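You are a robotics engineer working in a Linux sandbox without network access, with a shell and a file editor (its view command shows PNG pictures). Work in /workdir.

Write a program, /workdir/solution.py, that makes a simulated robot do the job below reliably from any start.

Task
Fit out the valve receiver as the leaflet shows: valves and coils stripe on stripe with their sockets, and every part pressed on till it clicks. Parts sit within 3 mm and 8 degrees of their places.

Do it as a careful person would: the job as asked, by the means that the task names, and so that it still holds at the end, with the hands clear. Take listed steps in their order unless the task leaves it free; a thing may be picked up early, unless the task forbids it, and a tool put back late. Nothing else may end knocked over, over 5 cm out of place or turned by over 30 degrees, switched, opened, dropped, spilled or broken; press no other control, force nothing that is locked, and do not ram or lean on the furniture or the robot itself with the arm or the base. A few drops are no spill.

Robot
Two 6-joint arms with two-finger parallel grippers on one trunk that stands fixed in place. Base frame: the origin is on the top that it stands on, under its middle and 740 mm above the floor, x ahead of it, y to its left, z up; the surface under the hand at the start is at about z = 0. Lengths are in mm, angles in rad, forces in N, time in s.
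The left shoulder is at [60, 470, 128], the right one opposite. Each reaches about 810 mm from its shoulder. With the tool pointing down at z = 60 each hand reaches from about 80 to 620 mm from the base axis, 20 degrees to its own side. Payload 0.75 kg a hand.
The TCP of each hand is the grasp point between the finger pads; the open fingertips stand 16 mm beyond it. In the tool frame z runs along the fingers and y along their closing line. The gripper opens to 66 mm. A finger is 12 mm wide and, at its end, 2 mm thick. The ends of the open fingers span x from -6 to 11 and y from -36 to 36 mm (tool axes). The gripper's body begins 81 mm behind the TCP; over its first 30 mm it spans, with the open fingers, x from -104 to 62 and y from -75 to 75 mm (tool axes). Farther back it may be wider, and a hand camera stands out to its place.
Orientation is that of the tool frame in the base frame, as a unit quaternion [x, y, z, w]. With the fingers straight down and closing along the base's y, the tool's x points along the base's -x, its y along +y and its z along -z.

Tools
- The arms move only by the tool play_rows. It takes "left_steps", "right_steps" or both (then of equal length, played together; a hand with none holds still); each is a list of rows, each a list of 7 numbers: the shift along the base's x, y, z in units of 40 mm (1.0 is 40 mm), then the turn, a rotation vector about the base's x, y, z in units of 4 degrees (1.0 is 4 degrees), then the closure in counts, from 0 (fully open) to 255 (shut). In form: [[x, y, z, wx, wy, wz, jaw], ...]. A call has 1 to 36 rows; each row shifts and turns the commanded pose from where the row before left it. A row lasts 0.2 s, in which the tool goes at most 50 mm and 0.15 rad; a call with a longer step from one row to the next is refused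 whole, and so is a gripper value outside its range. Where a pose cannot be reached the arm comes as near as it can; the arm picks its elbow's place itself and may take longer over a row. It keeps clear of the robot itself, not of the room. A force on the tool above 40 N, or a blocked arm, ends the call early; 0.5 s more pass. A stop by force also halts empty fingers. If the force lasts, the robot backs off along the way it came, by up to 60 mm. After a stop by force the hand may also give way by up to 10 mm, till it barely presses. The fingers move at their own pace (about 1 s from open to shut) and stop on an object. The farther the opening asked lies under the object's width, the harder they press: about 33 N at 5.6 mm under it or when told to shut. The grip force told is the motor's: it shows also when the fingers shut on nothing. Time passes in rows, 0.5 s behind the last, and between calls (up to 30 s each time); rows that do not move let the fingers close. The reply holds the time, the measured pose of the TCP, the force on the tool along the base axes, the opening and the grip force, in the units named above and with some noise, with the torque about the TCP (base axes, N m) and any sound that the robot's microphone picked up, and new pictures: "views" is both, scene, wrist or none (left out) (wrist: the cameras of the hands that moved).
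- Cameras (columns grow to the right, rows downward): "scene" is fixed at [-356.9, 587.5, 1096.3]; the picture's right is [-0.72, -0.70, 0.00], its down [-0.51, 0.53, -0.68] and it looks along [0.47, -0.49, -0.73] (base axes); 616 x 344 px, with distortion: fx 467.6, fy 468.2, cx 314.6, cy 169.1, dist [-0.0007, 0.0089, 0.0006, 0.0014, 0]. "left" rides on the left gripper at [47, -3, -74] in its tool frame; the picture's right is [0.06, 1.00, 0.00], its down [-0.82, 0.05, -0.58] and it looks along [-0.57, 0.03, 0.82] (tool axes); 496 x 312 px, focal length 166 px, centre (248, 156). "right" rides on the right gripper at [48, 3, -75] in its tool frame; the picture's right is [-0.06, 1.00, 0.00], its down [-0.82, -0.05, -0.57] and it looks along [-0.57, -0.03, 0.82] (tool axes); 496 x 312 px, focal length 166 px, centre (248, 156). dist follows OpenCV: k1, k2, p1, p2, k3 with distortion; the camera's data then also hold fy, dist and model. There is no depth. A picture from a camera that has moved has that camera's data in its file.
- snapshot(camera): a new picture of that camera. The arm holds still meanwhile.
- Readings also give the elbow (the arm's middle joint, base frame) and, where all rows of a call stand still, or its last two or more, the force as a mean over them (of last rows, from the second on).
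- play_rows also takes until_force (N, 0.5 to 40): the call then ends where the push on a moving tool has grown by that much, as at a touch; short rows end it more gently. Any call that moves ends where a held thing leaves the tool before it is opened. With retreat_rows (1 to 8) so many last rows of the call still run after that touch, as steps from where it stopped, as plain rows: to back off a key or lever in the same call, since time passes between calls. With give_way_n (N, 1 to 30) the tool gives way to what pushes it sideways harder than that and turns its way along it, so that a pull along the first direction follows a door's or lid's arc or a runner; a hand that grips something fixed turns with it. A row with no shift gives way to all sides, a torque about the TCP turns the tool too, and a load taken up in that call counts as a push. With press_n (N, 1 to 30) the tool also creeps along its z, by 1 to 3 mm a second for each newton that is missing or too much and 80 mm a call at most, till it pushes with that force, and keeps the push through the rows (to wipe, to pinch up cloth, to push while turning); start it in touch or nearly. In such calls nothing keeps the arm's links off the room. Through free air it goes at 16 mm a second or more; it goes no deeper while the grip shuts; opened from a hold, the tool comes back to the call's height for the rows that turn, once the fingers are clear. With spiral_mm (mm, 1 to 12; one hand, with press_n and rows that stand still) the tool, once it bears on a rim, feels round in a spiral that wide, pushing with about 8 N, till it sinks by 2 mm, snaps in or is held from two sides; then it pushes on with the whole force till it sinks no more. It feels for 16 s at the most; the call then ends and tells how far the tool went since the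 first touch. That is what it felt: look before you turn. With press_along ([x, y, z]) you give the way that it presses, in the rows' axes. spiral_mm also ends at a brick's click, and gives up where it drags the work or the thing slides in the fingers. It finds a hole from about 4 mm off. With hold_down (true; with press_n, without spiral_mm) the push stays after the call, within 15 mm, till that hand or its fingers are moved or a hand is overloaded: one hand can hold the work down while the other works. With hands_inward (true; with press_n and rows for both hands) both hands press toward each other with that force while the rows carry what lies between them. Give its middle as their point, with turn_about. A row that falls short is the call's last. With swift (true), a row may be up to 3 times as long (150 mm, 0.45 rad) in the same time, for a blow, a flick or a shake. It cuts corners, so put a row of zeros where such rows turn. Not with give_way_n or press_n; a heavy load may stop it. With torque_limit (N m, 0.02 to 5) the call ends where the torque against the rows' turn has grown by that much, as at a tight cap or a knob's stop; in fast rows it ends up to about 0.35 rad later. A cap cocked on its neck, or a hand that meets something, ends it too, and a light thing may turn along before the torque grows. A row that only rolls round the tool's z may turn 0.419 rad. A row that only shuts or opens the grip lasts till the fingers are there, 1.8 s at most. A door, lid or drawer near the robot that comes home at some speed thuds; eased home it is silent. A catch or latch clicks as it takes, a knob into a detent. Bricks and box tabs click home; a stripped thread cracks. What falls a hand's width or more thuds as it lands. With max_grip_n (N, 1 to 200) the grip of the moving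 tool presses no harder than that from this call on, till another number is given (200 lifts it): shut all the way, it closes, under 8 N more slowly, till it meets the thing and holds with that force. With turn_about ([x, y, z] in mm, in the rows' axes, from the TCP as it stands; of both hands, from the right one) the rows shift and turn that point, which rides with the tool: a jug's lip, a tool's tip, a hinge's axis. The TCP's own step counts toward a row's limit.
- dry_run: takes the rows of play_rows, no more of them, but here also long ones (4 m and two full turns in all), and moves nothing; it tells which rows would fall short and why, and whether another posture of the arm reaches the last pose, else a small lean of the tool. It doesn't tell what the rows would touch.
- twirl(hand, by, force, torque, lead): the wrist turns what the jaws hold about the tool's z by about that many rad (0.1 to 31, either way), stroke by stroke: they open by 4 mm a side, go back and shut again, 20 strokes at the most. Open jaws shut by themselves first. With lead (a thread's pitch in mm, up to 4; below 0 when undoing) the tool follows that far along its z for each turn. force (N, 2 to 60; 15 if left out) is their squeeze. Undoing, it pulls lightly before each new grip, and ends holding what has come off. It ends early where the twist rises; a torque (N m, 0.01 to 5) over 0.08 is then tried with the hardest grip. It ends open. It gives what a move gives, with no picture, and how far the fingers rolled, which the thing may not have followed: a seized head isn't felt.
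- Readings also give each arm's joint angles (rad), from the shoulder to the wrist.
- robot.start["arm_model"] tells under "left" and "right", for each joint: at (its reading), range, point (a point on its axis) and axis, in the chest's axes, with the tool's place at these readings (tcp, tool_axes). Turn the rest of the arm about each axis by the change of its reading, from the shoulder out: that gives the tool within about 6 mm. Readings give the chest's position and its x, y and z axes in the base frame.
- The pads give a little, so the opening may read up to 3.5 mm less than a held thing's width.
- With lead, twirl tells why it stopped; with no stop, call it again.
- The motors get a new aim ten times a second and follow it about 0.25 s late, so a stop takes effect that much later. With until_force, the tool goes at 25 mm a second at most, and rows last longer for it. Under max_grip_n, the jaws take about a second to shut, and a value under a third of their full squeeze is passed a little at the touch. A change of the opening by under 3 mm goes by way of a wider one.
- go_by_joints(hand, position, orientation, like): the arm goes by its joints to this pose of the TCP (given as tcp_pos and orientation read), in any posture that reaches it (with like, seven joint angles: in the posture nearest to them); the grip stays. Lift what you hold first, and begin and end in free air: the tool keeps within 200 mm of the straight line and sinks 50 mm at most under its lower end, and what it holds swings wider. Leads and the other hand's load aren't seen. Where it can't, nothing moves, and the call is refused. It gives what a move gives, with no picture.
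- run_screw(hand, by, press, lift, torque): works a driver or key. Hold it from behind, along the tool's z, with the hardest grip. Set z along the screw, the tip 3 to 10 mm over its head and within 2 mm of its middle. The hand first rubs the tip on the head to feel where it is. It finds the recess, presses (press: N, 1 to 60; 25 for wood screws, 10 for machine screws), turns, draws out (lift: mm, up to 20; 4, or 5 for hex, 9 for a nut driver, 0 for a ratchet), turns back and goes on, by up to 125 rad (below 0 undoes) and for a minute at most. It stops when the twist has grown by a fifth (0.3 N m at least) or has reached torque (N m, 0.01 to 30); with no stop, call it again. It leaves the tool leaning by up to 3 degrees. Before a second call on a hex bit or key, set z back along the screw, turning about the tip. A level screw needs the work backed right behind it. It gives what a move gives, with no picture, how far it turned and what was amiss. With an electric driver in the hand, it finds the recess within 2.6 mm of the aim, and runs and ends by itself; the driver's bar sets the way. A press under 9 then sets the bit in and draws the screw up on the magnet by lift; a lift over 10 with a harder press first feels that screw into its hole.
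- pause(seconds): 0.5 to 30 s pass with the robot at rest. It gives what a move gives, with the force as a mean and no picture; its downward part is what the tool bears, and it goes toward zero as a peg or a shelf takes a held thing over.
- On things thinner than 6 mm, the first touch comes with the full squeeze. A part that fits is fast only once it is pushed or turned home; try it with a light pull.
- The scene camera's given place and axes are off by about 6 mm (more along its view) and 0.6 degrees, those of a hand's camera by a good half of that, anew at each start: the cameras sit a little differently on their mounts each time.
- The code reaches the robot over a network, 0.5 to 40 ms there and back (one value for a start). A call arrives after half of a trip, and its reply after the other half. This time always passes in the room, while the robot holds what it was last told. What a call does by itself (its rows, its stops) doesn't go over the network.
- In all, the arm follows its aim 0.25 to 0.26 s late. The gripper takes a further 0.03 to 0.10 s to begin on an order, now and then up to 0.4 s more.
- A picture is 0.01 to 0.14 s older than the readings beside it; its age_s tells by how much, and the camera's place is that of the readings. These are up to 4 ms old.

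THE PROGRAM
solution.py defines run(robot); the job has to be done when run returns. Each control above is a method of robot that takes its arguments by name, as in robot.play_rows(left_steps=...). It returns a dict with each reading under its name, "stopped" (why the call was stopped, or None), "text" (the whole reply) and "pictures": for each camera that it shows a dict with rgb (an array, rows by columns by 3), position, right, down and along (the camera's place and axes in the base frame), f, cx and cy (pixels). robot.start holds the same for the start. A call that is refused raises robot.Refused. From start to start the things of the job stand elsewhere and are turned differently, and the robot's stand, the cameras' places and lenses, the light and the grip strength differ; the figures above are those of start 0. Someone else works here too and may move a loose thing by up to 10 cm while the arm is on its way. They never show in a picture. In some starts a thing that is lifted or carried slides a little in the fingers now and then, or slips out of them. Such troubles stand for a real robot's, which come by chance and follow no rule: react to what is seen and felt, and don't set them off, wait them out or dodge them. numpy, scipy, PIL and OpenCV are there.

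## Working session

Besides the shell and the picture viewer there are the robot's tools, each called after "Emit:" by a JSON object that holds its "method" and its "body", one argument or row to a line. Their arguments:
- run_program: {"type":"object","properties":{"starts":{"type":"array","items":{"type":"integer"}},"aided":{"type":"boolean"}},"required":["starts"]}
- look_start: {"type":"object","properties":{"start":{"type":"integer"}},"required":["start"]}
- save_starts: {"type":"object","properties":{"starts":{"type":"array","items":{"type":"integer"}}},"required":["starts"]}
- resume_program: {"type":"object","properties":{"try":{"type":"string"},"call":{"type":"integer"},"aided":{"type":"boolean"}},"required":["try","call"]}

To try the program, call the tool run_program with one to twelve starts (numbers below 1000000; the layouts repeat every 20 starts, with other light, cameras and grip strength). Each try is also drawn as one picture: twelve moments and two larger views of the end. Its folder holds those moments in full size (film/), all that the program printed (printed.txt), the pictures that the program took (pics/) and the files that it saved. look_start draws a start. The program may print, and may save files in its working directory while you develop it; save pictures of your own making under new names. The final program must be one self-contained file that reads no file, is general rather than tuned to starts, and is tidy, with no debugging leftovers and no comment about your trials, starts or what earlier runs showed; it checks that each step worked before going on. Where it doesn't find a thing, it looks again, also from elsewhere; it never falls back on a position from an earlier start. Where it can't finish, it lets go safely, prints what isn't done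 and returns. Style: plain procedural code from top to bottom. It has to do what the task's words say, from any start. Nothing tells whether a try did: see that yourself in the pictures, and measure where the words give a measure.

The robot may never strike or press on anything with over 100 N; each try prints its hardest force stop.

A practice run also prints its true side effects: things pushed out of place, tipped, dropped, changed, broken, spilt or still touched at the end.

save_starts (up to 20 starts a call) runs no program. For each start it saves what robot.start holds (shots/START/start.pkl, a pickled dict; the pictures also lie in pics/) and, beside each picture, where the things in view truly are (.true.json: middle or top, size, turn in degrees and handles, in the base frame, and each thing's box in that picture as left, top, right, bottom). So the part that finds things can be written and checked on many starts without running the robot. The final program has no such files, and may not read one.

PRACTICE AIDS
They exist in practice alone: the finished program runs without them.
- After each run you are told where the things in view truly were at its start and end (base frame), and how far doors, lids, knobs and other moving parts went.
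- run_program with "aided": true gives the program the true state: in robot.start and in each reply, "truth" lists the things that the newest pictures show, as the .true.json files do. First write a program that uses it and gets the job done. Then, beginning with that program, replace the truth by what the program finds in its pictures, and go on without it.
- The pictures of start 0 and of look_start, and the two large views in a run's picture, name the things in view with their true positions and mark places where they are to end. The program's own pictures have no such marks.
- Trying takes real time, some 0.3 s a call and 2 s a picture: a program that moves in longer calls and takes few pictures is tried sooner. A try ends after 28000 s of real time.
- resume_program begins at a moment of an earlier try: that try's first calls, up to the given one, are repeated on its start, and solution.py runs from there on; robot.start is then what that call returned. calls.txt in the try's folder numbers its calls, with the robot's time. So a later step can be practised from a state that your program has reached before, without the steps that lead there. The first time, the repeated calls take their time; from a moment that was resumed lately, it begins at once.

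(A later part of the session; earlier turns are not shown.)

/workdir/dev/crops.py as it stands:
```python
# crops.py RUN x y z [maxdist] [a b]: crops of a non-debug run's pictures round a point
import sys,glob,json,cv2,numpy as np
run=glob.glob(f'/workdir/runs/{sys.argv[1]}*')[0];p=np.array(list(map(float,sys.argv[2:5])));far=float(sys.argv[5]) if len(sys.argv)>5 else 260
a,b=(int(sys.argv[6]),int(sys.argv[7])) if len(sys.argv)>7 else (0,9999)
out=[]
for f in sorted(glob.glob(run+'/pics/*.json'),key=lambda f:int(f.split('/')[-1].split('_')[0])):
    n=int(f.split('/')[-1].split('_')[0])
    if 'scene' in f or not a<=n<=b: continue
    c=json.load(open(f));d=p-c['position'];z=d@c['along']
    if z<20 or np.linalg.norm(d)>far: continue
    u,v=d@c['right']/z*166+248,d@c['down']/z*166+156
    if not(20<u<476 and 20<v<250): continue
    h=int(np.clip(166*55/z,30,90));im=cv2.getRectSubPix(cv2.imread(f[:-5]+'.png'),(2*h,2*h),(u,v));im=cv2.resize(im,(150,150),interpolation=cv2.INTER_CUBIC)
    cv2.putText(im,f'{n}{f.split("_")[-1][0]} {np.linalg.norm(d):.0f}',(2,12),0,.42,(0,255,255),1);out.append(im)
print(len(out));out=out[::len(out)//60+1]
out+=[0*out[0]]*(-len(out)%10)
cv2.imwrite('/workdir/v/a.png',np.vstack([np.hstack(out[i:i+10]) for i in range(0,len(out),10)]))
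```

Emit:
{"method": "run_program", "body": {
  "starts": [900,901,902,903,904,905,906,907,908,919]
}}

```text
start 900: the program ran to its end; ended at 1187 s after 645 calls; force stops 0; side effects: none; picture: runs/049_start900/film.png
truly, at the start (base frame, mm): small valve middle [541.0, 170.0, 21.0], turned -74.0 degrees; small valve middle [228.0, -11.0, 24.0], turned -87.0 degrees; tall valve middle [420.0, -370.0, 24.0], turned 71.0 degrees; black metal valve middle [176.0, -260.0, 42.0], turned 109.0 degrees; red coil middle [419.0, -252.0, 25.0], turned -32.0 degrees; green coil middle [514.0, -135.0, 24.0], turned 57.0 degrees; blue crystal middle [250.0, -278.0, 14.0], turned -48.0 degrees; yellow crystal middle [559.0, -398.0, 5.0], turned -17.0 degrees; screening can middle [292.0, 202.0, 56.0], turned 109.0 degrees; fluted knob middle [235.0, 78.0, 20.0], turned 1.0 degrees; screening can middle [162.0, 135.0, 20.0], turned 98.0 degrees; fluted knob middle [504.0, 44.0, 20.0], turned -80.0 degrees; receiver chassis middle [374.0, -64.0, 65.0], turned -90.0 degrees; blue work board middle [374.0, -64.0, 13.0], turned -90.0 degrees; green t-shirt middle [328.0, -518.0, 42.0], its own corners (two of the hem, then the upper outer ends) [[292.0, -397.0, 2.0], [195.0, -551.0, 11.0], [265.0, -576.0, 11.0], [342.0, -465.0, 1.0]], the middle of its top edge [277.0, -623.0, 8.0], 12% lying open; receiver leaflet middle [668.0, -28.0, 133.0], turned -90.0 degrees
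truly, at the end (base frame, mm): tall valve middle [372.0, -50.0, 117.0], turned -91.0 degrees; black metal valve middle [366.0, -120.0, 103.0], turned -88.0 degrees; red coil middle [432.0, -12.0, 101.0], turned -89.0 degrees; green coil middle [374.0, 20.0, 101.0], turned -89.0 degrees; blue crystal middle [312.0, -24.0, 81.0], turned 91.0 degrees; yellow crystal middle [312.0, -80.0, 81.0], turned -90.0 degrees; screening can middle [432.0, 52.0, 106.0], turned -111.0 degrees; fluted knob middle [316.0, 48.0, 76.0], turned -14.0 degrees; screening can middle [432.0, -76.0, 106.0], turned -132.0 degrees; fluted knob middle [316.0, -164.0, 76.0], turned 62.0 degrees; orange t-shirt middle [278.0, 398.0, 51.0], its own corners (two of the hem, then the upper outer ends) [[279.0, 484.0, 1.0], [250.0, 446.0, 2.0], [187.0, 320.0, 1.0], [208.0, 464.0, 1.0]], the middle of its top edge [241.0, 344.0, 77.0], 11% lying open; green t-shirt middle [329.0, -518.0, 42.0], its own corners (two of the hem, then the upper outer ends) [[292.0, -397.0, 2.0], [195.0, -551.0, 11.0], [265.0, -576.0, 11.0], [342.0, -465.0, 1.0]], the middle of its top edge [277.0, -623.0, 8.0], 12% lying open; grey caddy middle [319.0, 688.0, 21.0], turned -90.0 degrees; folded blue t-shirt middle [583.0, 387.0, 29.0], turned -89.0 degrees; folded blue t-shirt middle [588.0, 393.0, 10.0], turned -91.0 degrees; receiver chassis middle [374.0, -64.0, 65.0], turned -90.0 degrees
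Every part is pressed home.

start 901: the program ran to its end; ended at 1101 s after 594 calls; force stops 0; side effects: none; picture: runs/049_start901/film.png
truly, at the start (base frame, mm): small valve middle [254.0, 83.0, 24.0], turned -163.0 degrees; small valve middle [282.0, 146.0, 24.0], turned -111.0 degrees; tall valve middle [419.0, -325.0, 29.0], turned 42.0 degrees; black metal valve middle [233.0, -112.0, 24.0], turned -130.0 degrees; red coil middle [474.0, -382.0, 40.0], turned -101.0 degrees; green coil middle [195.0, -249.0, 40.0], turned -41.0 degrees; blue crystal middle [504.0, -21.0, 14.0], turned -68.0 degrees; yellow crystal middle [182.0, -316.0, 5.0], turned -11.0 degrees; screening can middle [347.0, 158.0, 56.0], turned 175.0 degrees; fluted knob middle [151.0, -67.0, 11.0], turned -149.0 degrees; screening can middle [127.0, 180.0, 47.0], turned 157.0 degrees; fluted knob middle [501.0, 37.0, 20.0], turned 146.0 degrees; receiver chassis middle [374.0, -64.0, 65.0], turned -90.0 degrees; blue work board middle [374.0, -64.0, 13.0], turned -90.0 degrees; receiver leaflet middle [652.0, -91.0, 133.0], turned -89.0 degrees; orange t-shirt middle [278.0, 398.0, 51.0], its own corners (two of the hem, then the upper outer ends) [[279.0, 484.0, 1.0], [250.0, 446.0, 2.0], [187.0, 320.0, 1.0], [208.0, 464.0, 1.0]], the middle of its top edge [241.0, 344.0, 77.0], 11% lying open
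truly, at the end (base frame, mm): tall valve middle [371.0, -50.0, 117.0], turned -88.0 degrees; black metal valve middle [365.0, -120.0, 103.0], turned -88.0 degrees; red coil middle [431.0, -12.0, 101.0], turned -89.0 degrees; green coil middle [373.0, 20.0, 101.0], turned -89.0 degrees; blue crystal middle [311.0, -24.0, 81.0], turned 90.0 degrees; yellow crystal middle [311.0, -80.0, 81.0], turned -90.0 degrees; screening can middle [431.0, 52.0, 106.0], turned -157.0 degrees; fluted knob middle [315.0, 48.0, 76.0], turned -104.0 degrees; screening can middle [431.0, -76.0, 106.0], turned 112.0 degrees; fluted knob middle [316.0, -164.0, 76.0], turned -23.0 degrees; orange t-shirt middle [278.0, 398.0, 51.0], its own corners (two of the hem, then the upper outer ends) [[279.0, 484.0, 1.0], [250.0, 446.0, 2.0], [187.0, 320.0, 1.0], [208.0, 464.0, 1.0]], the middle of its top edge [241.0, 344.0, 77.0], 11% lying open; green t-shirt middle [329.0, -518.0, 42.0], its own corners (two of the hem, then the upper outer ends) [[292.0, -397.0, 2.0], [195.0, -551.0, 11.0], [265.0, -576.0, 11.0], [342.0, -465.0, 1.0]], the middle of its top edge [277.0, -623.0, 8.0], 12% lying open; grey caddy middle [319.0, 688.0, 21.0], turned -90.0 degrees; folded blue t-shirt middle [583.0, 387.0, 29.0], turned -89.0 degrees; folded blue t-shirt middle [588.0, 393.0, 10.0], turned -91.0 degrees; receiver chassis middle [373.0, -64.0, 65.0], turned -90.0 degrees
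Every part is pressed home.

start 902: the program ran to its end; ended at 1745 s after 827 calls; force stops 0; side effects: none; picture: runs/049_start902/film.png
truly, at the start (base frame, mm): small valve middle [305.0, 188.0, 24.0], turned 70.0 degrees; small valve middle [227.0, 119.0, 24.0], turned 104.0 degrees; tall valve middle [512.0, -55.0, 30.0], turned 97.0 degrees; black metal valve middle [176.0, -136.0, 42.0], turned -115.0 degrees; red coil middle [236.0, -180.0, 24.0], turned -88.0 degrees; green coil middle [419.0, -403.0, 16.0], turned 15.0 degrees; blue crystal middle [247.0, -80.0, 14.0], turned -47.0 degrees; yellow crystal middle [535.0, -301.0, 20.0], turned 95.0 degrees; screening can middle [472.0, 191.0, 56.0], turned -90.0 degrees; fluted knob middle [230.0, 54.0, 20.0], turned 0.0 degrees; screening can middle [406.0, 127.0, 56.0], turned 66.0 degrees; fluted knob middle [197.0, 221.0, 15.0], turned 13.0 degrees; receiver chassis middle [374.0, -64.0, 65.0], turned -90.0 degrees; blue work board middle [374.0, -64.0, 13.0], turned -90.0 degrees; orange t-shirt middle [278.0, 398.0, 51.0], its own corners (two of the hem, then the upper outer ends) [[279.0, 484.0, 1.0], [250.0, 446.0, 2.0], [187.0, 320.0, 1.0], [208.0, 464.0, 1.0]], the middle of its top edge [241.0, 344.0, 77.0], 11% lying open; receiver leaflet middle [656.0, -56.0, 133.0], turned -89.0 degrees
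truly, at the end (base frame, mm): tall valve middle [372.0, -50.0, 117.0], turned -89.0 degrees; black metal valve middle [366.0, -120.0, 103.0], turned -89.0 degrees; red coil middle [432.0, -12.0, 101.0], turned -89.0 degrees; green coil middle [374.0, 20.0, 101.0], turned -90.0 degrees; blue crystal middle [312.0, -24.0, 81.0], turned 90.0 degrees; yellow crystal middle [312.0, -80.0, 81.0], turned 89.0 degrees; screening can middle [432.0, 52.0, 106.0], turned -5.0 degrees; fluted knob middle [316.0, 48.0, 76.0], turned 7.0 degrees; screening can middle [432.0, -76.0, 106.0], turned -167.0 degrees; fluted knob middle [316.0, -164.0, 76.0], turned -166.0 degrees; orange t-shirt middle [278.0, 398.0, 51.0], its own corners (two of the hem, then the upper outer ends) [[279.0, 484.0, 1.0], [250.0, 446.0, 2.0], [187.0, 320.0, 1.0], [208.0, 464.0, 1.0]], the middle of its top edge [241.0, 344.0, 77.0], 11% lying open; green t-shirt middle [330.0, -518.0, 41.0], its own corners (two of the hem, then the upper outer ends) [[292.0, -397.0, 2.0], [194.0, -550.0, 11.0], [265.0, -575.0, 11.0], [342.0, -465.0, 1.0]], the middle of its top edge [277.0, -623.0, 8.0], 12% lying open; grey caddy middle [319.0, 688.0, 21.0], turned -90.0 degrees; folded blue t-shirt middle [583.0, 387.0, 29.0], turned -89.0 degrees; folded blue t-shirt middle [588.0, 393.0, 10.0], turned -91.0 degrees; receiver chassis middle [374.0, -64.0, 65.0], turned -90.0 degrees
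Every part is pressed home.

start 903: the program ran to its end; ended at 1025 s after 545 calls; force stops 0; side effects: none; picture: runs/049_start903/film.png
truly, at the start (base frame, mm): small valve middle [267.0, 129.0, 24.0], turned -81.0 degrees; small valve middle [204.0, -5.0, 21.0], turned 79.0 degrees; tall valve middle [237.0, -411.0, 22.0], turned 115.0 degrees; black metal valve middle [496.0, -404.0, 42.0], turned 119.0 degrees; red coil middle [480.0, -252.0, 52.0], turned 154.0 degrees; green coil middle [327.0, -324.0, 25.0], turned 30.0 degrees; blue crystal middle [192.0, -119.0, 5.0], turned 179.0 degrees; yellow crystal middle [531.0, -252.0, 14.0], turned -140.0 degrees; screening can middle [508.0, 53.0, 56.0], turned 168.0 degrees; fluted knob middle [85.0, 167.0, 11.0], turned 66.0 degrees; screening can middle [515.0, -119.0, 56.0], turned 148.0 degrees; fluted knob middle [552.0, 176.0, 11.0], turned -96.0 degrees; receiver chassis middle [374.0, -64.0, 65.0], turned -90.0 degrees; blue work board middle [374.0, -64.0, 13.0], turned -90.0 degrees; orange t-shirt middle [278.0, 398.0, 51.0], its own corners (two of the hem, then the upper outer ends) [[279.0, 484.0, 1.0], [250.0, 446.0, 2.0], [187.0, 320.0, 1.0], [207.0, 464.0, 1.0]], the middle of its top edge [241.0, 344.0, 77.0], 11% lying open; receiver leaflet middle [666.0, -81.0, 133.0], turned -91.0 degrees
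truly, at the end (base frame, mm): tall valve middle [372.0, -50.0, 117.0], turned -88.0 degrees; black metal valve middle [367.0, -120.0, 103.0], turned -89.0 degrees; red coil middle [432.0, -11.0, 101.0], turned -91.0 degrees; green coil middle [374.0, 20.0, 101.0], turned -90.0 degrees; blue crystal middle [312.0, -24.0, 81.0], turned 91.0 degrees; yellow crystal middle [312.0, -80.0, 81.0], turned 91.0 degrees; screening can middle [432.0, 53.0, 106.0], turned -141.0 degrees; fluted knob middle [316.0, 48.0, 76.0], turned 95.0 degrees; screening can middle [432.0, -75.0, 106.0], turned 149.0 degrees; fluted knob middle [317.0, -164.0, 76.0], turned -142.0 degrees; orange t-shirt middle [278.0, 398.0, 51.0], its own corners (two of the hem, then the upper outer ends) [[279.0, 484.0, 1.0], [250.0, 446.0, 2.0], [187.0, 320.0, 1.0], [207.0, 464.0, 1.0]], the middle of its top edge [241.0, 344.0, 77.0], 11% lying open; green t-shirt middle [329.0, -518.0, 42.0], its own corners (two of the hem, then the upper outer ends) [[292.0, -397.0, 2.0], [195.0, -551.0, 11.0], [266.0, -576.0, 11.0], [343.0, -464.0, 1.0]], the middle of its top edge [277.0, -623.0, 8.0], 12% lying open; grey caddy middle [319.0, 688.0, 21.0], turned -90.0 degrees; folded blue t-shirt middle [582.0, 387.0, 29.0], turned -89.0 degrees; folded blue t-shirt middle [588.0, 394.0, 10.0], turned -91.0 degrees; receiver chassis middle [374.0, -64.0, 65.0], turned -90.0 degrees
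Every part is pressed home.

start 904: the program ran to its end; ended at 1410 s after 736 calls; force stops 0; side effects: none; picture: runs/049_start904/film.png
truly, at the start (base frame, mm): small valve middle [233.0, 54.0, 24.0], turned 134.0 degrees; small valve middle [211.0, 121.0, 23.0], turned -105.0 degrees; tall valve middle [284.0, -348.0, 30.0], turned -162.0 degrees; black metal valve middle [526.0, -50.0, 24.0], turned -26.0 degrees; red coil middle [512.0, -383.0, 40.0], turned 18.0 degrees; green coil middle [219.0, -268.0, 25.0], turned -58.0 degrees; blue crystal middle [228.0, -20.0, 14.0], turned 99.0 degrees; yellow crystal middle [247.0, -92.0, 14.0], turned 148.0 degrees; screening can middle [496.0, 174.0, 56.0], turned -73.0 degrees; fluted knob middle [160.0, -77.0, 11.0], turned -72.0 degrees; screening can middle [512.0, 45.0, 56.0], turned 179.0 degrees; receiver chassis middle [374.0, -64.0, 65.0], turned -90.0 degrees; blue work board middle [374.0, -64.0, 13.0], turned -90.0 degrees; orange t-shirt middle [278.0, 398.0, 51.0], its own corners (two of the hem, then the upper outer ends) [[279.0, 484.0, 1.0], [250.0, 446.0, 2.0], [187.0, 320.0, 1.0], [208.0, 464.0, 1.0]], the middle of its top edge [241.0, 344.0, 77.0], 11% lying open; green t-shirt middle [328.0, -518.0, 42.0], its own corners (two of the hem, then the upper outer ends) [[292.0, -397.0, 2.0], [195.0, -551.0, 11.0], [265.0, -576.0, 11.0], [342.0, -465.0, 1.0]], the middle of its top edge [277.0, -623.0, 8.0], 12% lying open; receiver leaflet middle [668.0, -89.0, 133.0], turned -89.0 degrees
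truly, at the end (base frame, mm): tall valve middle [372.0, -50.0, 117.0], turned -89.0 degrees; black metal valve middle [366.0, -120.0, 103.0], turned -90.0 degrees; red coil middle [432.0, -12.0, 101.0], turned -90.0 degrees; blue crystal middle [312.0, -24.0, 81.0], turned 90.0 degrees; yellow crystal middle [312.0, -80.0, 81.0], turned 90.0 degrees; screening can middle [432.0, 52.0, 106.0], turned -70.0 degrees; fluted knob middle [316.0, 48.0, 76.0], turned -57.0 degrees; screening can middle [432.0, -76.0, 106.0], turned -107.0 degrees; fluted knob middle [316.0, -164.0, 76.0], turned -50.0 degrees; orange t-shirt middle [278.0, 398.0, 51.0], its own corners (two of the hem, then the upper outer ends) [[279.0, 484.0, 1.0], [250.0, 446.0, 2.0], [187.0, 320.0, 1.0], [208.0, 464.0, 1.0]], the middle of its top edge [241.0, 344.0, 77.0], 11% lying open; green t-shirt middle [328.0, -518.0, 42.0], its own corners (two of the hem, then the upper outer ends) [[292.0, -397.0, 2.0], [195.0, -551.0, 11.0], [265.0, -576.0, 11.0], [342.0, -465.0, 1.0]], the middle of its top edge [277.0, -623.0, 8.0], 12% lying open; grey caddy middle [319.0, 688.0, 21.0], turned -90.0 degrees; folded blue t-shirt middle [583.0, 387.0, 29.0], turned -89.0 degrees; receiver chassis middle [374.0, -64.0, 65.0], turned -90.0 degrees; folded blue t-shirt middle [588.0, 393.0, 10.0], turned -91.0 degrees; blue work board middle [374.0, -64.0, 13.0], turned -90.0 degrees
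Every part is pressed home.

start 905: the program ran to its end; ended at 1036 s after 595 calls; force stops 0; side effects: none; picture: runs/049_start905/film.png
truly, at the start (base frame, mm): small valve middle [255.0, 199.0, 24.0], turned -117.0 degrees; small valve middle [517.0, 62.0, 24.0], turned 95.0 degrees; tall valve middle [318.0, -303.0, 29.0], turned -12.0 degrees; black metal valve middle [184.0, -230.0, 42.0], turned 125.0 degrees; red coil middle [197.0, -54.0, 40.0], turned -178.0 degrees; green coil middle [522.0, -207.0, 24.0], turned -116.0 degrees; blue crystal middle [555.0, -398.0, 5.0], turned -9.0 degrees; yellow crystal middle [180.0, -150.0, 5.0], turned -90.0 degrees; screening can middle [434.0, 186.0, 56.0], turned 57.0 degrees; fluted knob middle [359.0, 280.0, 11.0], turned 86.0 degrees; screening can middle [163.0, 176.0, 47.0], turned 143.0 degrees; fluted knob middle [525.0, 171.0, 20.0], turned -112.0 degrees; receiver chassis middle [374.0, -64.0, 65.0], turned -90.0 degrees; blue work board middle [374.0, -64.0, 13.0], turned -90.0 degrees; orange t-shirt middle [278.0, 398.0, 51.0], its own corners (two of the hem, then the upper outer ends) [[279.0, 484.0, 1.0], [250.0, 446.0, 2.0], [187.0, 320.0, 1.0], [207.0, 464.0, 1.0]], the middle of its top edge [241.0, 344.0, 77.0], 11% lying open; green t-shirt middle [329.0, -518.0, 42.0], its own corners (two of the hem, then the upper outer ends) [[293.0, -397.0, 2.0], [195.0, -551.0, 11.0], [266.0, -576.0, 11.0], [343.0, -464.0, 1.0]], the middle of its top edge [277.0, -623.0, 8.0], 12% lying open
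truly, at the end (base frame, mm): tall valve middle [372.0, -50.0, 117.0], turned -89.0 degrees; black metal valve middle [366.0, -120.0, 103.0], turned -90.0 degrees; red coil middle [432.0, -12.0, 101.0], turned -91.0 degrees; green coil middle [374.0, 20.0, 101.0], turned -90.0 degrees; blue crystal middle [312.0, -24.0, 81.0], turned -90.0 degrees; yellow crystal middle [312.0, -80.0, 81.0], turned -89.0 degrees; screening can middle [432.0, 52.0, 106.0], turned 70.0 degrees; fluted knob middle [316.0, -164.0, 76.0], turned -65.0 degrees; screening can middle [432.0, -76.0, 106.0], turned 113.0 degrees; fluted knob middle [316.0, 48.0, 76.0], turned -142.0 degrees; orange t-shirt middle [278.0, 398.0, 51.0], its own corners (two of the hem, then the upper outer ends) [[279.0, 484.0, 1.0], [250.0, 446.0, 2.0], [187.0, 320.0, 1.0], [207.0, 464.0, 1.0]], the middle of its top edge [241.0, 344.0, 77.0], 11% lying open; green t-shirt middle [329.0, -518.0, 42.0], its own corners (two of the hem, then the upper outer ends) [[293.0, -397.0, 2.0], [195.0, -551.0, 11.0], [266.0, -576.0, 11.0], [343.0, -464.0, 1.0]], the middle of its top edge [277.0, -623.0, 8.0], 12% lying open; grey caddy middle [319.0, 688.0, 21.0], turned -90.0 degrees; folded blue t-shirt middle [583.0, 387.0, 29.0], turned -89.0 degrees; folded blue t-shirt middle [588.0, 394.0, 10.0], turned -91.0 degrees; receiver chassis middle [374.0, -64.0, 65.0], turned -90.0 degrees
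Every part is pressed home.

start 906: the program ran to its end; ended at 931 s after 518 calls; force stops 0; side effects: none; picture: runs/049_start906/film.png
truly, at the start (base frame, mm): small valve middle [207.0, 5.0, 21.0], turned -55.0 degrees; small valve middle [228.0, 154.0, 24.0], turned -92.0 degrees; tall valve middle [174.0, -310.0, 21.0], turned -62.0 degrees; black metal valve middle [477.0, -373.0, 42.0], turned 13.0 degrees; red coil middle [98.0, -216.0, 16.0], turned 171.0 degrees; green coil middle [331.0, -288.0, 25.0], turned -17.0 degrees; blue crystal middle [530.0, -295.0, 14.0], turned -66.0 degrees; yellow crystal middle [154.0, -257.0, 5.0], turned -7.0 degrees; screening can middle [430.0, 190.0, 56.0], turned -108.0 degrees; fluted knob middle [134.0, 153.0, 11.0], turned 137.0 degrees; screening can middle [522.0, 108.0, 56.0], turned -99.0 degrees; fluted knob middle [222.0, -93.0, 20.0], turned 89.0 degrees; receiver chassis middle [374.0, -64.0, 65.0], turned -90.0 degrees; blue work board middle [374.0, -64.0, 13.0], turned -90.0 degrees; green t-shirt middle [329.0, -518.0, 42.0], its own corners (two of the hem, then the upper outer ends) [[293.0, -397.0, 2.0], [195.0, -551.0, 11.0], [266.0, -576.0, 11.0], [343.0, -464.0, 1.0]], the middle of its top edge [277.0, -623.0, 8.0], 12% lying open; receiver leaflet middle [668.0, -77.0, 133.0], turned -90.0 degrees
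truly, at the end (base frame, mm): tall valve middle [372.0, -50.0, 117.0], turned -90.0 degrees; black metal valve middle [366.0, -120.0, 103.0], turned -88.0 degrees; red coil middle [432.0, -12.0, 101.0], turned -89.0 degrees; green coil middle [373.0, 20.0, 101.0], turned -89.0 degrees; blue crystal middle [312.0, -24.0, 81.0], turned 90.0 degrees; yellow crystal middle [312.0, -80.0, 81.0], turned 90.0 degrees; screening can middle [432.0, -76.0, 106.0], turned -20.0 degrees; fluted knob middle [316.0, -164.0, 76.0], turned 46.0 degrees; screening can middle [431.0, 52.0, 106.0], turned -56.0 degrees; fluted knob middle [315.0, 48.0, 76.0], turned 94.0 degrees; orange t-shirt middle [278.0, 398.0, 51.0], its own corners (two of the hem, then the upper outer ends) [[279.0, 484.0, 1.0], [250.0, 446.0, 2.0], [187.0, 320.0, 1.0], [207.0, 464.0, 1.0]], the middle of its top edge [241.0, 344.0, 77.0], 11% lying open; green t-shirt middle [329.0, -518.0, 42.0], its own corners (two of the hem, then the upper outer ends) [[293.0, -397.0, 2.0], [195.0, -551.0, 11.0], [266.0, -576.0, 11.0], [343.0, -464.0, 1.0]], the middle of its top edge [277.0, -623.0, 8.0], 12% lying open; grey caddy middle [319.0, 688.0, 21.0], turned -90.0 degrees; folded blue t-shirt middle [582.0, 387.0, 29.0], turned -89.0 degrees; folded blue t-shirt middle [588.0, 394.0, 10.0], turned -91.0 degrees; receiver chassis middle [374.0, -64.0, 65.0], turned -90.0 degrees
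Every part is pressed home.

start 907: the program ran to its end; ended at 1162 s after 627 calls; force stops 0; side effects: none; picture: runs/049_start907/film.png
truly, at the start (base frame, mm): small valve middle [183.0, -43.0, 41.0], turned -48.0 degrees; small valve middle [222.0, 184.0, 24.0], turned 140.0 degrees; tall valve middle [239.0, -168.0, 30.0], turned 64.0 degrees; black metal valve middle [489.0, -271.0, 25.0], turned -77.0 degrees; red coil middle [524.0, 9.0, 24.0], turned 118.0 degrees; green coil middle [184.0, -272.0, 40.0], turned -45.0 degrees; blue crystal middle [352.0, -397.0, 8.0], turned -3.0 degrees; yellow crystal middle [490.0, -335.0, 14.0], turned 131.0 degrees; screening can middle [497.0, 158.0, 56.0], turned 178.0 degrees; fluted knob middle [171.0, 77.0, 11.0], turned 130.0 degrees; screening can middle [520.0, 74.0, 56.0], turned 120.0 degrees; fluted knob middle [291.0, 175.0, 20.0], turned 26.0 degrees; orange t-shirt middle [278.0, 398.0, 51.0], its own corners (two of the hem, then the upper outer ends) [[279.0, 484.0, 1.0], [250.0, 446.0, 2.0], [187.0, 320.0, 1.0], [208.0, 464.0, 1.0]], the middle of its top edge [241.0, 344.0, 77.0], 11% lying open; green t-shirt middle [328.0, -518.0, 42.0], its own corners (two of the hem, then the upper outer ends) [[292.0, -397.0, 2.0], [195.0, -551.0, 11.0], [265.0, -576.0, 11.0], [342.0, -465.0, 1.0]], the middle of its top edge [277.0, -623.0, 8.0], 12% lying open; grey caddy middle [319.0, 688.0, 21.0], turned -90.0 degrees; folded blue t-shirt middle [583.0, 387.0, 29.0], turned -89.0 degrees
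truly, at the end (base frame, mm): tall valve middle [371.0, -50.0, 117.0], turned -89.0 degrees; black metal valve middle [366.0, -120.0, 103.0], turned -89.0 degrees; red coil middle [431.0, -12.0, 101.0], turned -89.0 degrees; green coil middle [373.0, 20.0, 101.0], turned -89.0 degrees; blue crystal middle [311.0, -24.0, 81.0], turned 90.0 degrees; yellow crystal middle [312.0, -80.0, 81.0], turned 88.0 degrees; screening can middle [431.0, 52.0, 106.0], turned 161.0 degrees; fluted knob middle [315.0, 48.0, 76.0], turned 114.0 degrees; screening can middle [431.0, -76.0, 106.0], turned -178.0 degrees; fluted knob middle [316.0, -164.0, 76.0], turned -18.0 degrees; orange t-shirt middle [278.0, 398.0, 51.0], its own corners (two of the hem, then the upper outer ends) [[279.0, 484.0, 1.0], [250.0, 446.0, 2.0], [187.0, 320.0, 1.0], [208.0, 464.0, 1.0]], the middle of its top edge [241.0, 344.0, 77.0], 11% lying open; green t-shirt middle [328.0, -518.0, 42.0], its own corners (two of the hem, then the upper outer ends) [[292.0, -397.0, 2.0], [195.0, -551.0, 11.0], [265.0, -576.0, 11.0], [342.0, -465.0, 1.0]], the middle of its top edge [277.0, -623.0, 8.0], 12% lying open; folded blue t-shirt middle [583.0, 387.0, 29.0], turned -89.0 degrees; folded blue t-shirt middle [588.0, 393.0, 10.0], turned -91.0 degrees; receiver chassis middle [373.0, -64.0, 65.0], turned -90.0 degrees
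Every part is pressed home.

start 908: the program ran to its end; ended at 1483 s after 843 calls; force stops 0; side effects: none; picture: runs/049_start908/film.png
truly, at the start (base frame, mm): small valve middle [214.0, 49.0, 22.0], turned 92.0 degrees; small valve middle [240.0, -139.0, 24.0], turned -59.0 degrees; tall valve middle [506.0, -148.0, 30.0], turned -87.0 degrees; black metal valve middle [299.0, -316.0, 24.0], turned -178.0 degrees; red coil middle [195.0, -21.0, 40.0], turned 114.0 degrees; green coil middle [418.0, -357.0, 23.0], turned 165.0 degrees; blue crystal middle [535.0, -379.0, 5.0], turned 67.0 degrees; yellow crystal middle [244.0, -314.0, 14.0], turned -55.0 degrees; screening can middle [278.0, 125.0, 56.0], turned -125.0 degrees; fluted knob middle [133.0, 37.0, 11.0], turned -34.0 degrees; screening can middle [472.0, 122.0, 56.0], turned -90.0 degrees; fluted knob middle [205.0, 245.0, 11.0], turned -62.0 degrees; orange t-shirt middle [278.0, 398.0, 51.0], its own corners (two of the hem, then the upper outer ends) [[279.0, 484.0, 1.0], [250.0, 446.0, 2.0], [187.0, 320.0, 1.0], [208.0, 464.0, 1.0]], the middle of its top edge [241.0, 344.0, 77.0], 11% lying open; green t-shirt middle [328.0, -518.0, 42.0], its own corners (two of the hem, then the upper outer ends) [[292.0, -397.0, 2.0], [195.0, -551.0, 11.0], [265.0, -576.0, 11.0], [342.0, -465.0, 1.0]], the middle of its top edge [277.0, -623.0, 8.0], 12% lying open; folded blue t-shirt middle [583.0, 387.0, 29.0], turned -89.0 degrees; folded blue t-shirt middle [588.0, 393.0, 10.0], turned -91.0 degrees
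truly, at the end (base frame, mm): tall valve middle [372.0, -50.0, 117.0], turned -89.0 degrees; black metal valve middle [366.0, -120.0, 103.0], turned -89.0 degrees; red coil middle [432.0, -12.0, 101.0], turned -90.0 degrees; green coil middle [374.0, 20.0, 101.0], turned -89.0 degrees; blue crystal middle [312.0, -24.0, 81.0], turned 90.0 degrees; yellow crystal middle [312.0, -80.0, 81.0], turned 91.0 degrees; screening can middle [432.0, -76.0, 106.0], turned -157.0 degrees; fluted knob middle [316.0, 48.0, 76.0], turned -22.0 degrees; screening can middle [432.0, 52.0, 106.0], turned -68.0 degrees; fluted knob middle [316.0, -164.0, 76.0], turned -78.0 degrees; orange t-shirt middle [278.0, 398.0, 51.0], its own corners (two of the hem, then the upper outer ends) [[279.0, 484.0, 1.0], [250.0, 446.0, 2.0], [187.0, 320.0, 1.0], [208.0, 464.0, 1.0]], the middle of its top edge [241.0, 344.0, 77.0], 11% lying open; green t-shirt middle [329.0, -518.0, 42.0], its own corners (two of the hem, then the upper outer ends) [[292.0, -397.0, 2.0], [195.0, -551.0, 11.0], [265.0, -576.0, 11.0], [342.0, -465.0, 1.0]], the middle of its top edge [277.0, -623.0, 8.0], 12% lying open; grey caddy middle [319.0, 688.0, 21.0], turned -90.0 degrees; folded blue t-shirt middle [583.0, 387.0, 29.0], turned -89.0 degrees; folded blue t-shirt middle [588.0, 393.0, 10.0], turned -91.0 degrees; receiver chassis middle [374.0, -64.0, 65.0], turned -90.0 degrees
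Every part is pressed home.

start 919: the program ran to its end; ended at 1106 s after 595 calls; force stops 0; side effects: none; picture: runs/049_start919/film.png
truly, at the start (base frame, mm): small valve middle [321.0, 279.0, 15.0], turned 1.0 degrees; small valve middle [202.0, 104.0, 41.0], turned -37.0 degrees; tall valve middle [506.0, -126.0, 30.0], turned 93.0 degrees; black metal valve middle [543.0, -372.0, 42.0], turned -159.0 degrees; red coil middle [179.0, -83.0, 40.0], turned -95.0 degrees; green coil middle [469.0, -281.0, 25.0], turned -89.0 degrees; blue crystal middle [210.0, -349.0, 13.0], turned -127.0 degrees; yellow crystal middle [221.0, -170.0, 14.0], turned -46.0 degrees; screening can middle [588.0, 202.0, 20.0], turned -88.0 degrees; fluted knob middle [145.0, 84.0, 11.0], turned 155.0 degrees; screening can middle [249.0, 46.0, 56.0], turned -179.0 degrees; fluted knob middle [515.0, -2.0, 20.0], turned 48.0 degrees; receiver chassis middle [374.0, -64.0, 65.0], turned -90.0 degrees; blue work board middle [374.0, -64.0, 13.0], turned -90.0 degrees; green t-shirt middle [328.0, -518.0, 42.0], its own corners (two of the hem, then the upper outer ends) [[292.0, -397.0, 2.0], [195.0, -551.0, 11.0], [265.0, -576.0, 11.0], [342.0, -465.0, 1.0]], the middle of its top edge [277.0, -623.0, 8.0], 12% lying open; receiver leaflet middle [655.0, -67.0, 133.0], turned -92.0 degrees
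truly, at the end (base frame, mm): tall valve middle [371.0, -50.0, 117.0], turned -90.0 degrees; black metal valve middle [366.0, -120.0, 103.0], turned -89.0 degrees; red coil middle [431.0, -12.0, 101.0], turned -89.0 degrees; green coil middle [373.0, 20.0, 101.0], turned -89.0 degrees; blue crystal middle [311.0, -24.0, 81.0], turned 93.0 degrees; yellow crystal middle [312.0, -80.0, 81.0], turned 89.0 degrees; screening can middle [432.0, -76.0, 106.0], turned -126.0 degrees; fluted knob middle [315.0, 48.0, 76.0], turned -159.0 degrees; screening can middle [431.0, 52.0, 106.0], turned 167.0 degrees; fluted knob middle [316.0, -164.0, 76.0], turned 51.0 degrees; orange t-shirt middle [278.0, 397.0, 51.0], its own corners (two of the hem, then the upper outer ends) [[279.0, 484.0, 1.0], [250.0, 446.0, 2.0], [187.0, 318.0, 1.0], [208.0, 464.0, 1.0]], the middle of its top edge [242.0, 344.0, 76.0], 12% lying open; green t-shirt middle [328.0, -518.0, 42.0], its own corners (two of the hem, then the upper outer ends) [[292.0, -397.0, 2.0], [195.0, -551.0, 11.0], [265.0, -576.0, 11.0], [342.0, -465.0, 1.0]], the middle of its top edge [277.0, -623.0, 8.0], 12% lying open; folded blue t-shirt middle [583.0, 387.0, 29.0], turned -89.0 degrees; grey caddy middle [319.0, 688.0, 21.0], turned -90.0 degrees; folded blue t-shirt middle [588.0, 393.0, 10.0], turned -91.0 degrees; receiver chassis middle [373.0, -64.0, 65.0], turned -90.0 degrees
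Every part is pressed home.
```

```bash
cd /workdir; cmp solution.py bak/solution_049.py && echo same; wc solution.py; cd dev; python3 crops.py 049_start904 374 20 100 260 | head -3; ls ../runs | tail -12
```

```text
same
  2462  16340 126054 solution.py
32
048_start788
048_start828
049_start900
049_start901
049_start902
049_start903
049_start904
049_start905
049_start906
049_start907
049_start908
049_start919
```

View /workdir/v/a.png

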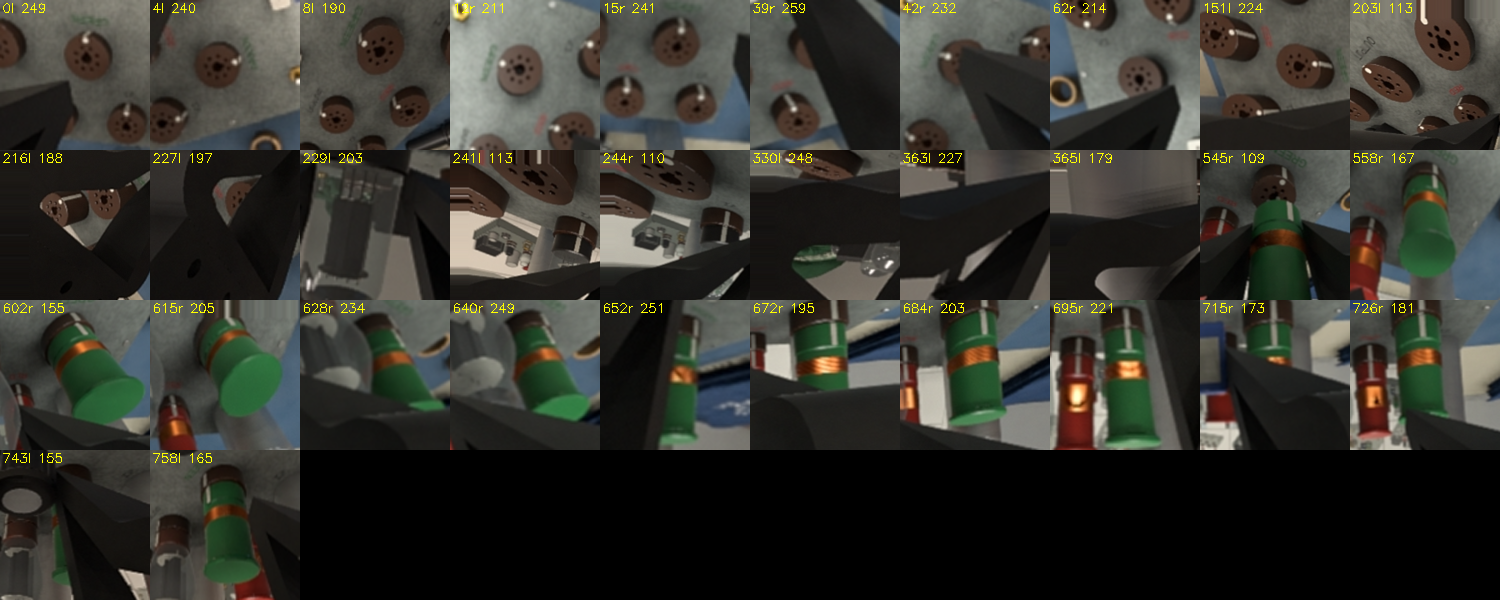

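View /workdir/runs/049_start904/film.png

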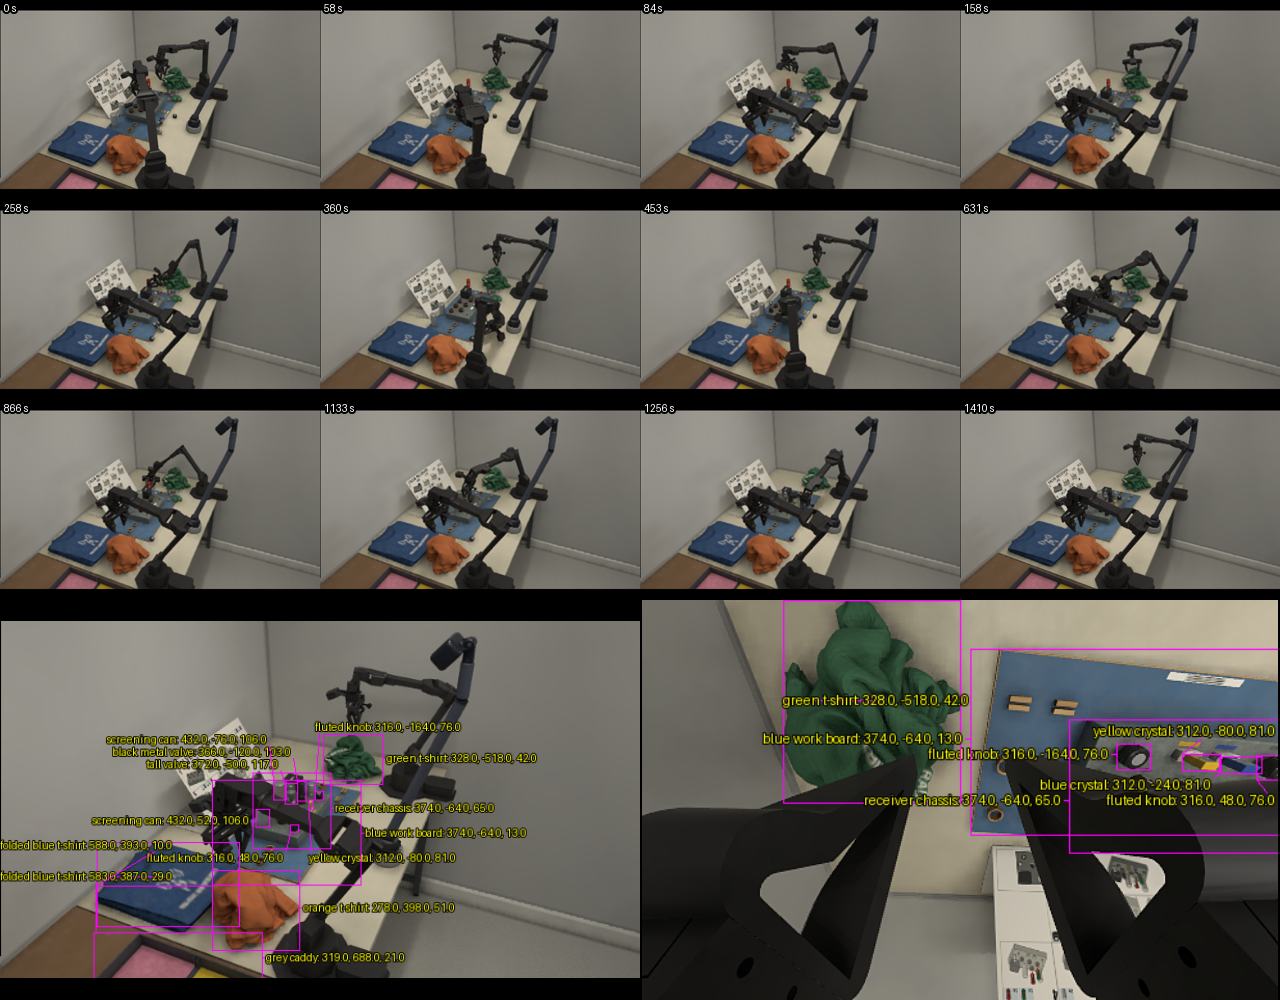

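```bash
cd /workdir/runs; for s in 900 901 902 903 904 905 906 907 908 919; do echo "== $s"; cat 049_start$s/printed.txt | head -20; grep -ci "thud" 049_start$s/calls.txt; done; head -5 049_start902/calls.txt; ls 049_start902
```

```text
== 900
Every part is pressed home.
0
== 901
Every part is pressed home.
0
== 902
Every part is pressed home.
0
== 903
Every part is pressed home.
0
== 904
Every part is pressed home.
0
== 905
Every part is pressed home.
0
== 906
Every part is pressed home.
0
== 907
Every part is pressed home.
0
== 908
Every part is pressed home.
0
== 919
Every part is pressed home.
0
1 4.7 s play_rows
2 11.3 s play_rows
3 11.3 s snapshot
4 23.5 s play_rows
5 25.9 s play_rows
calls.txt
film
film.png
pics
printed.txt
solution.py
```

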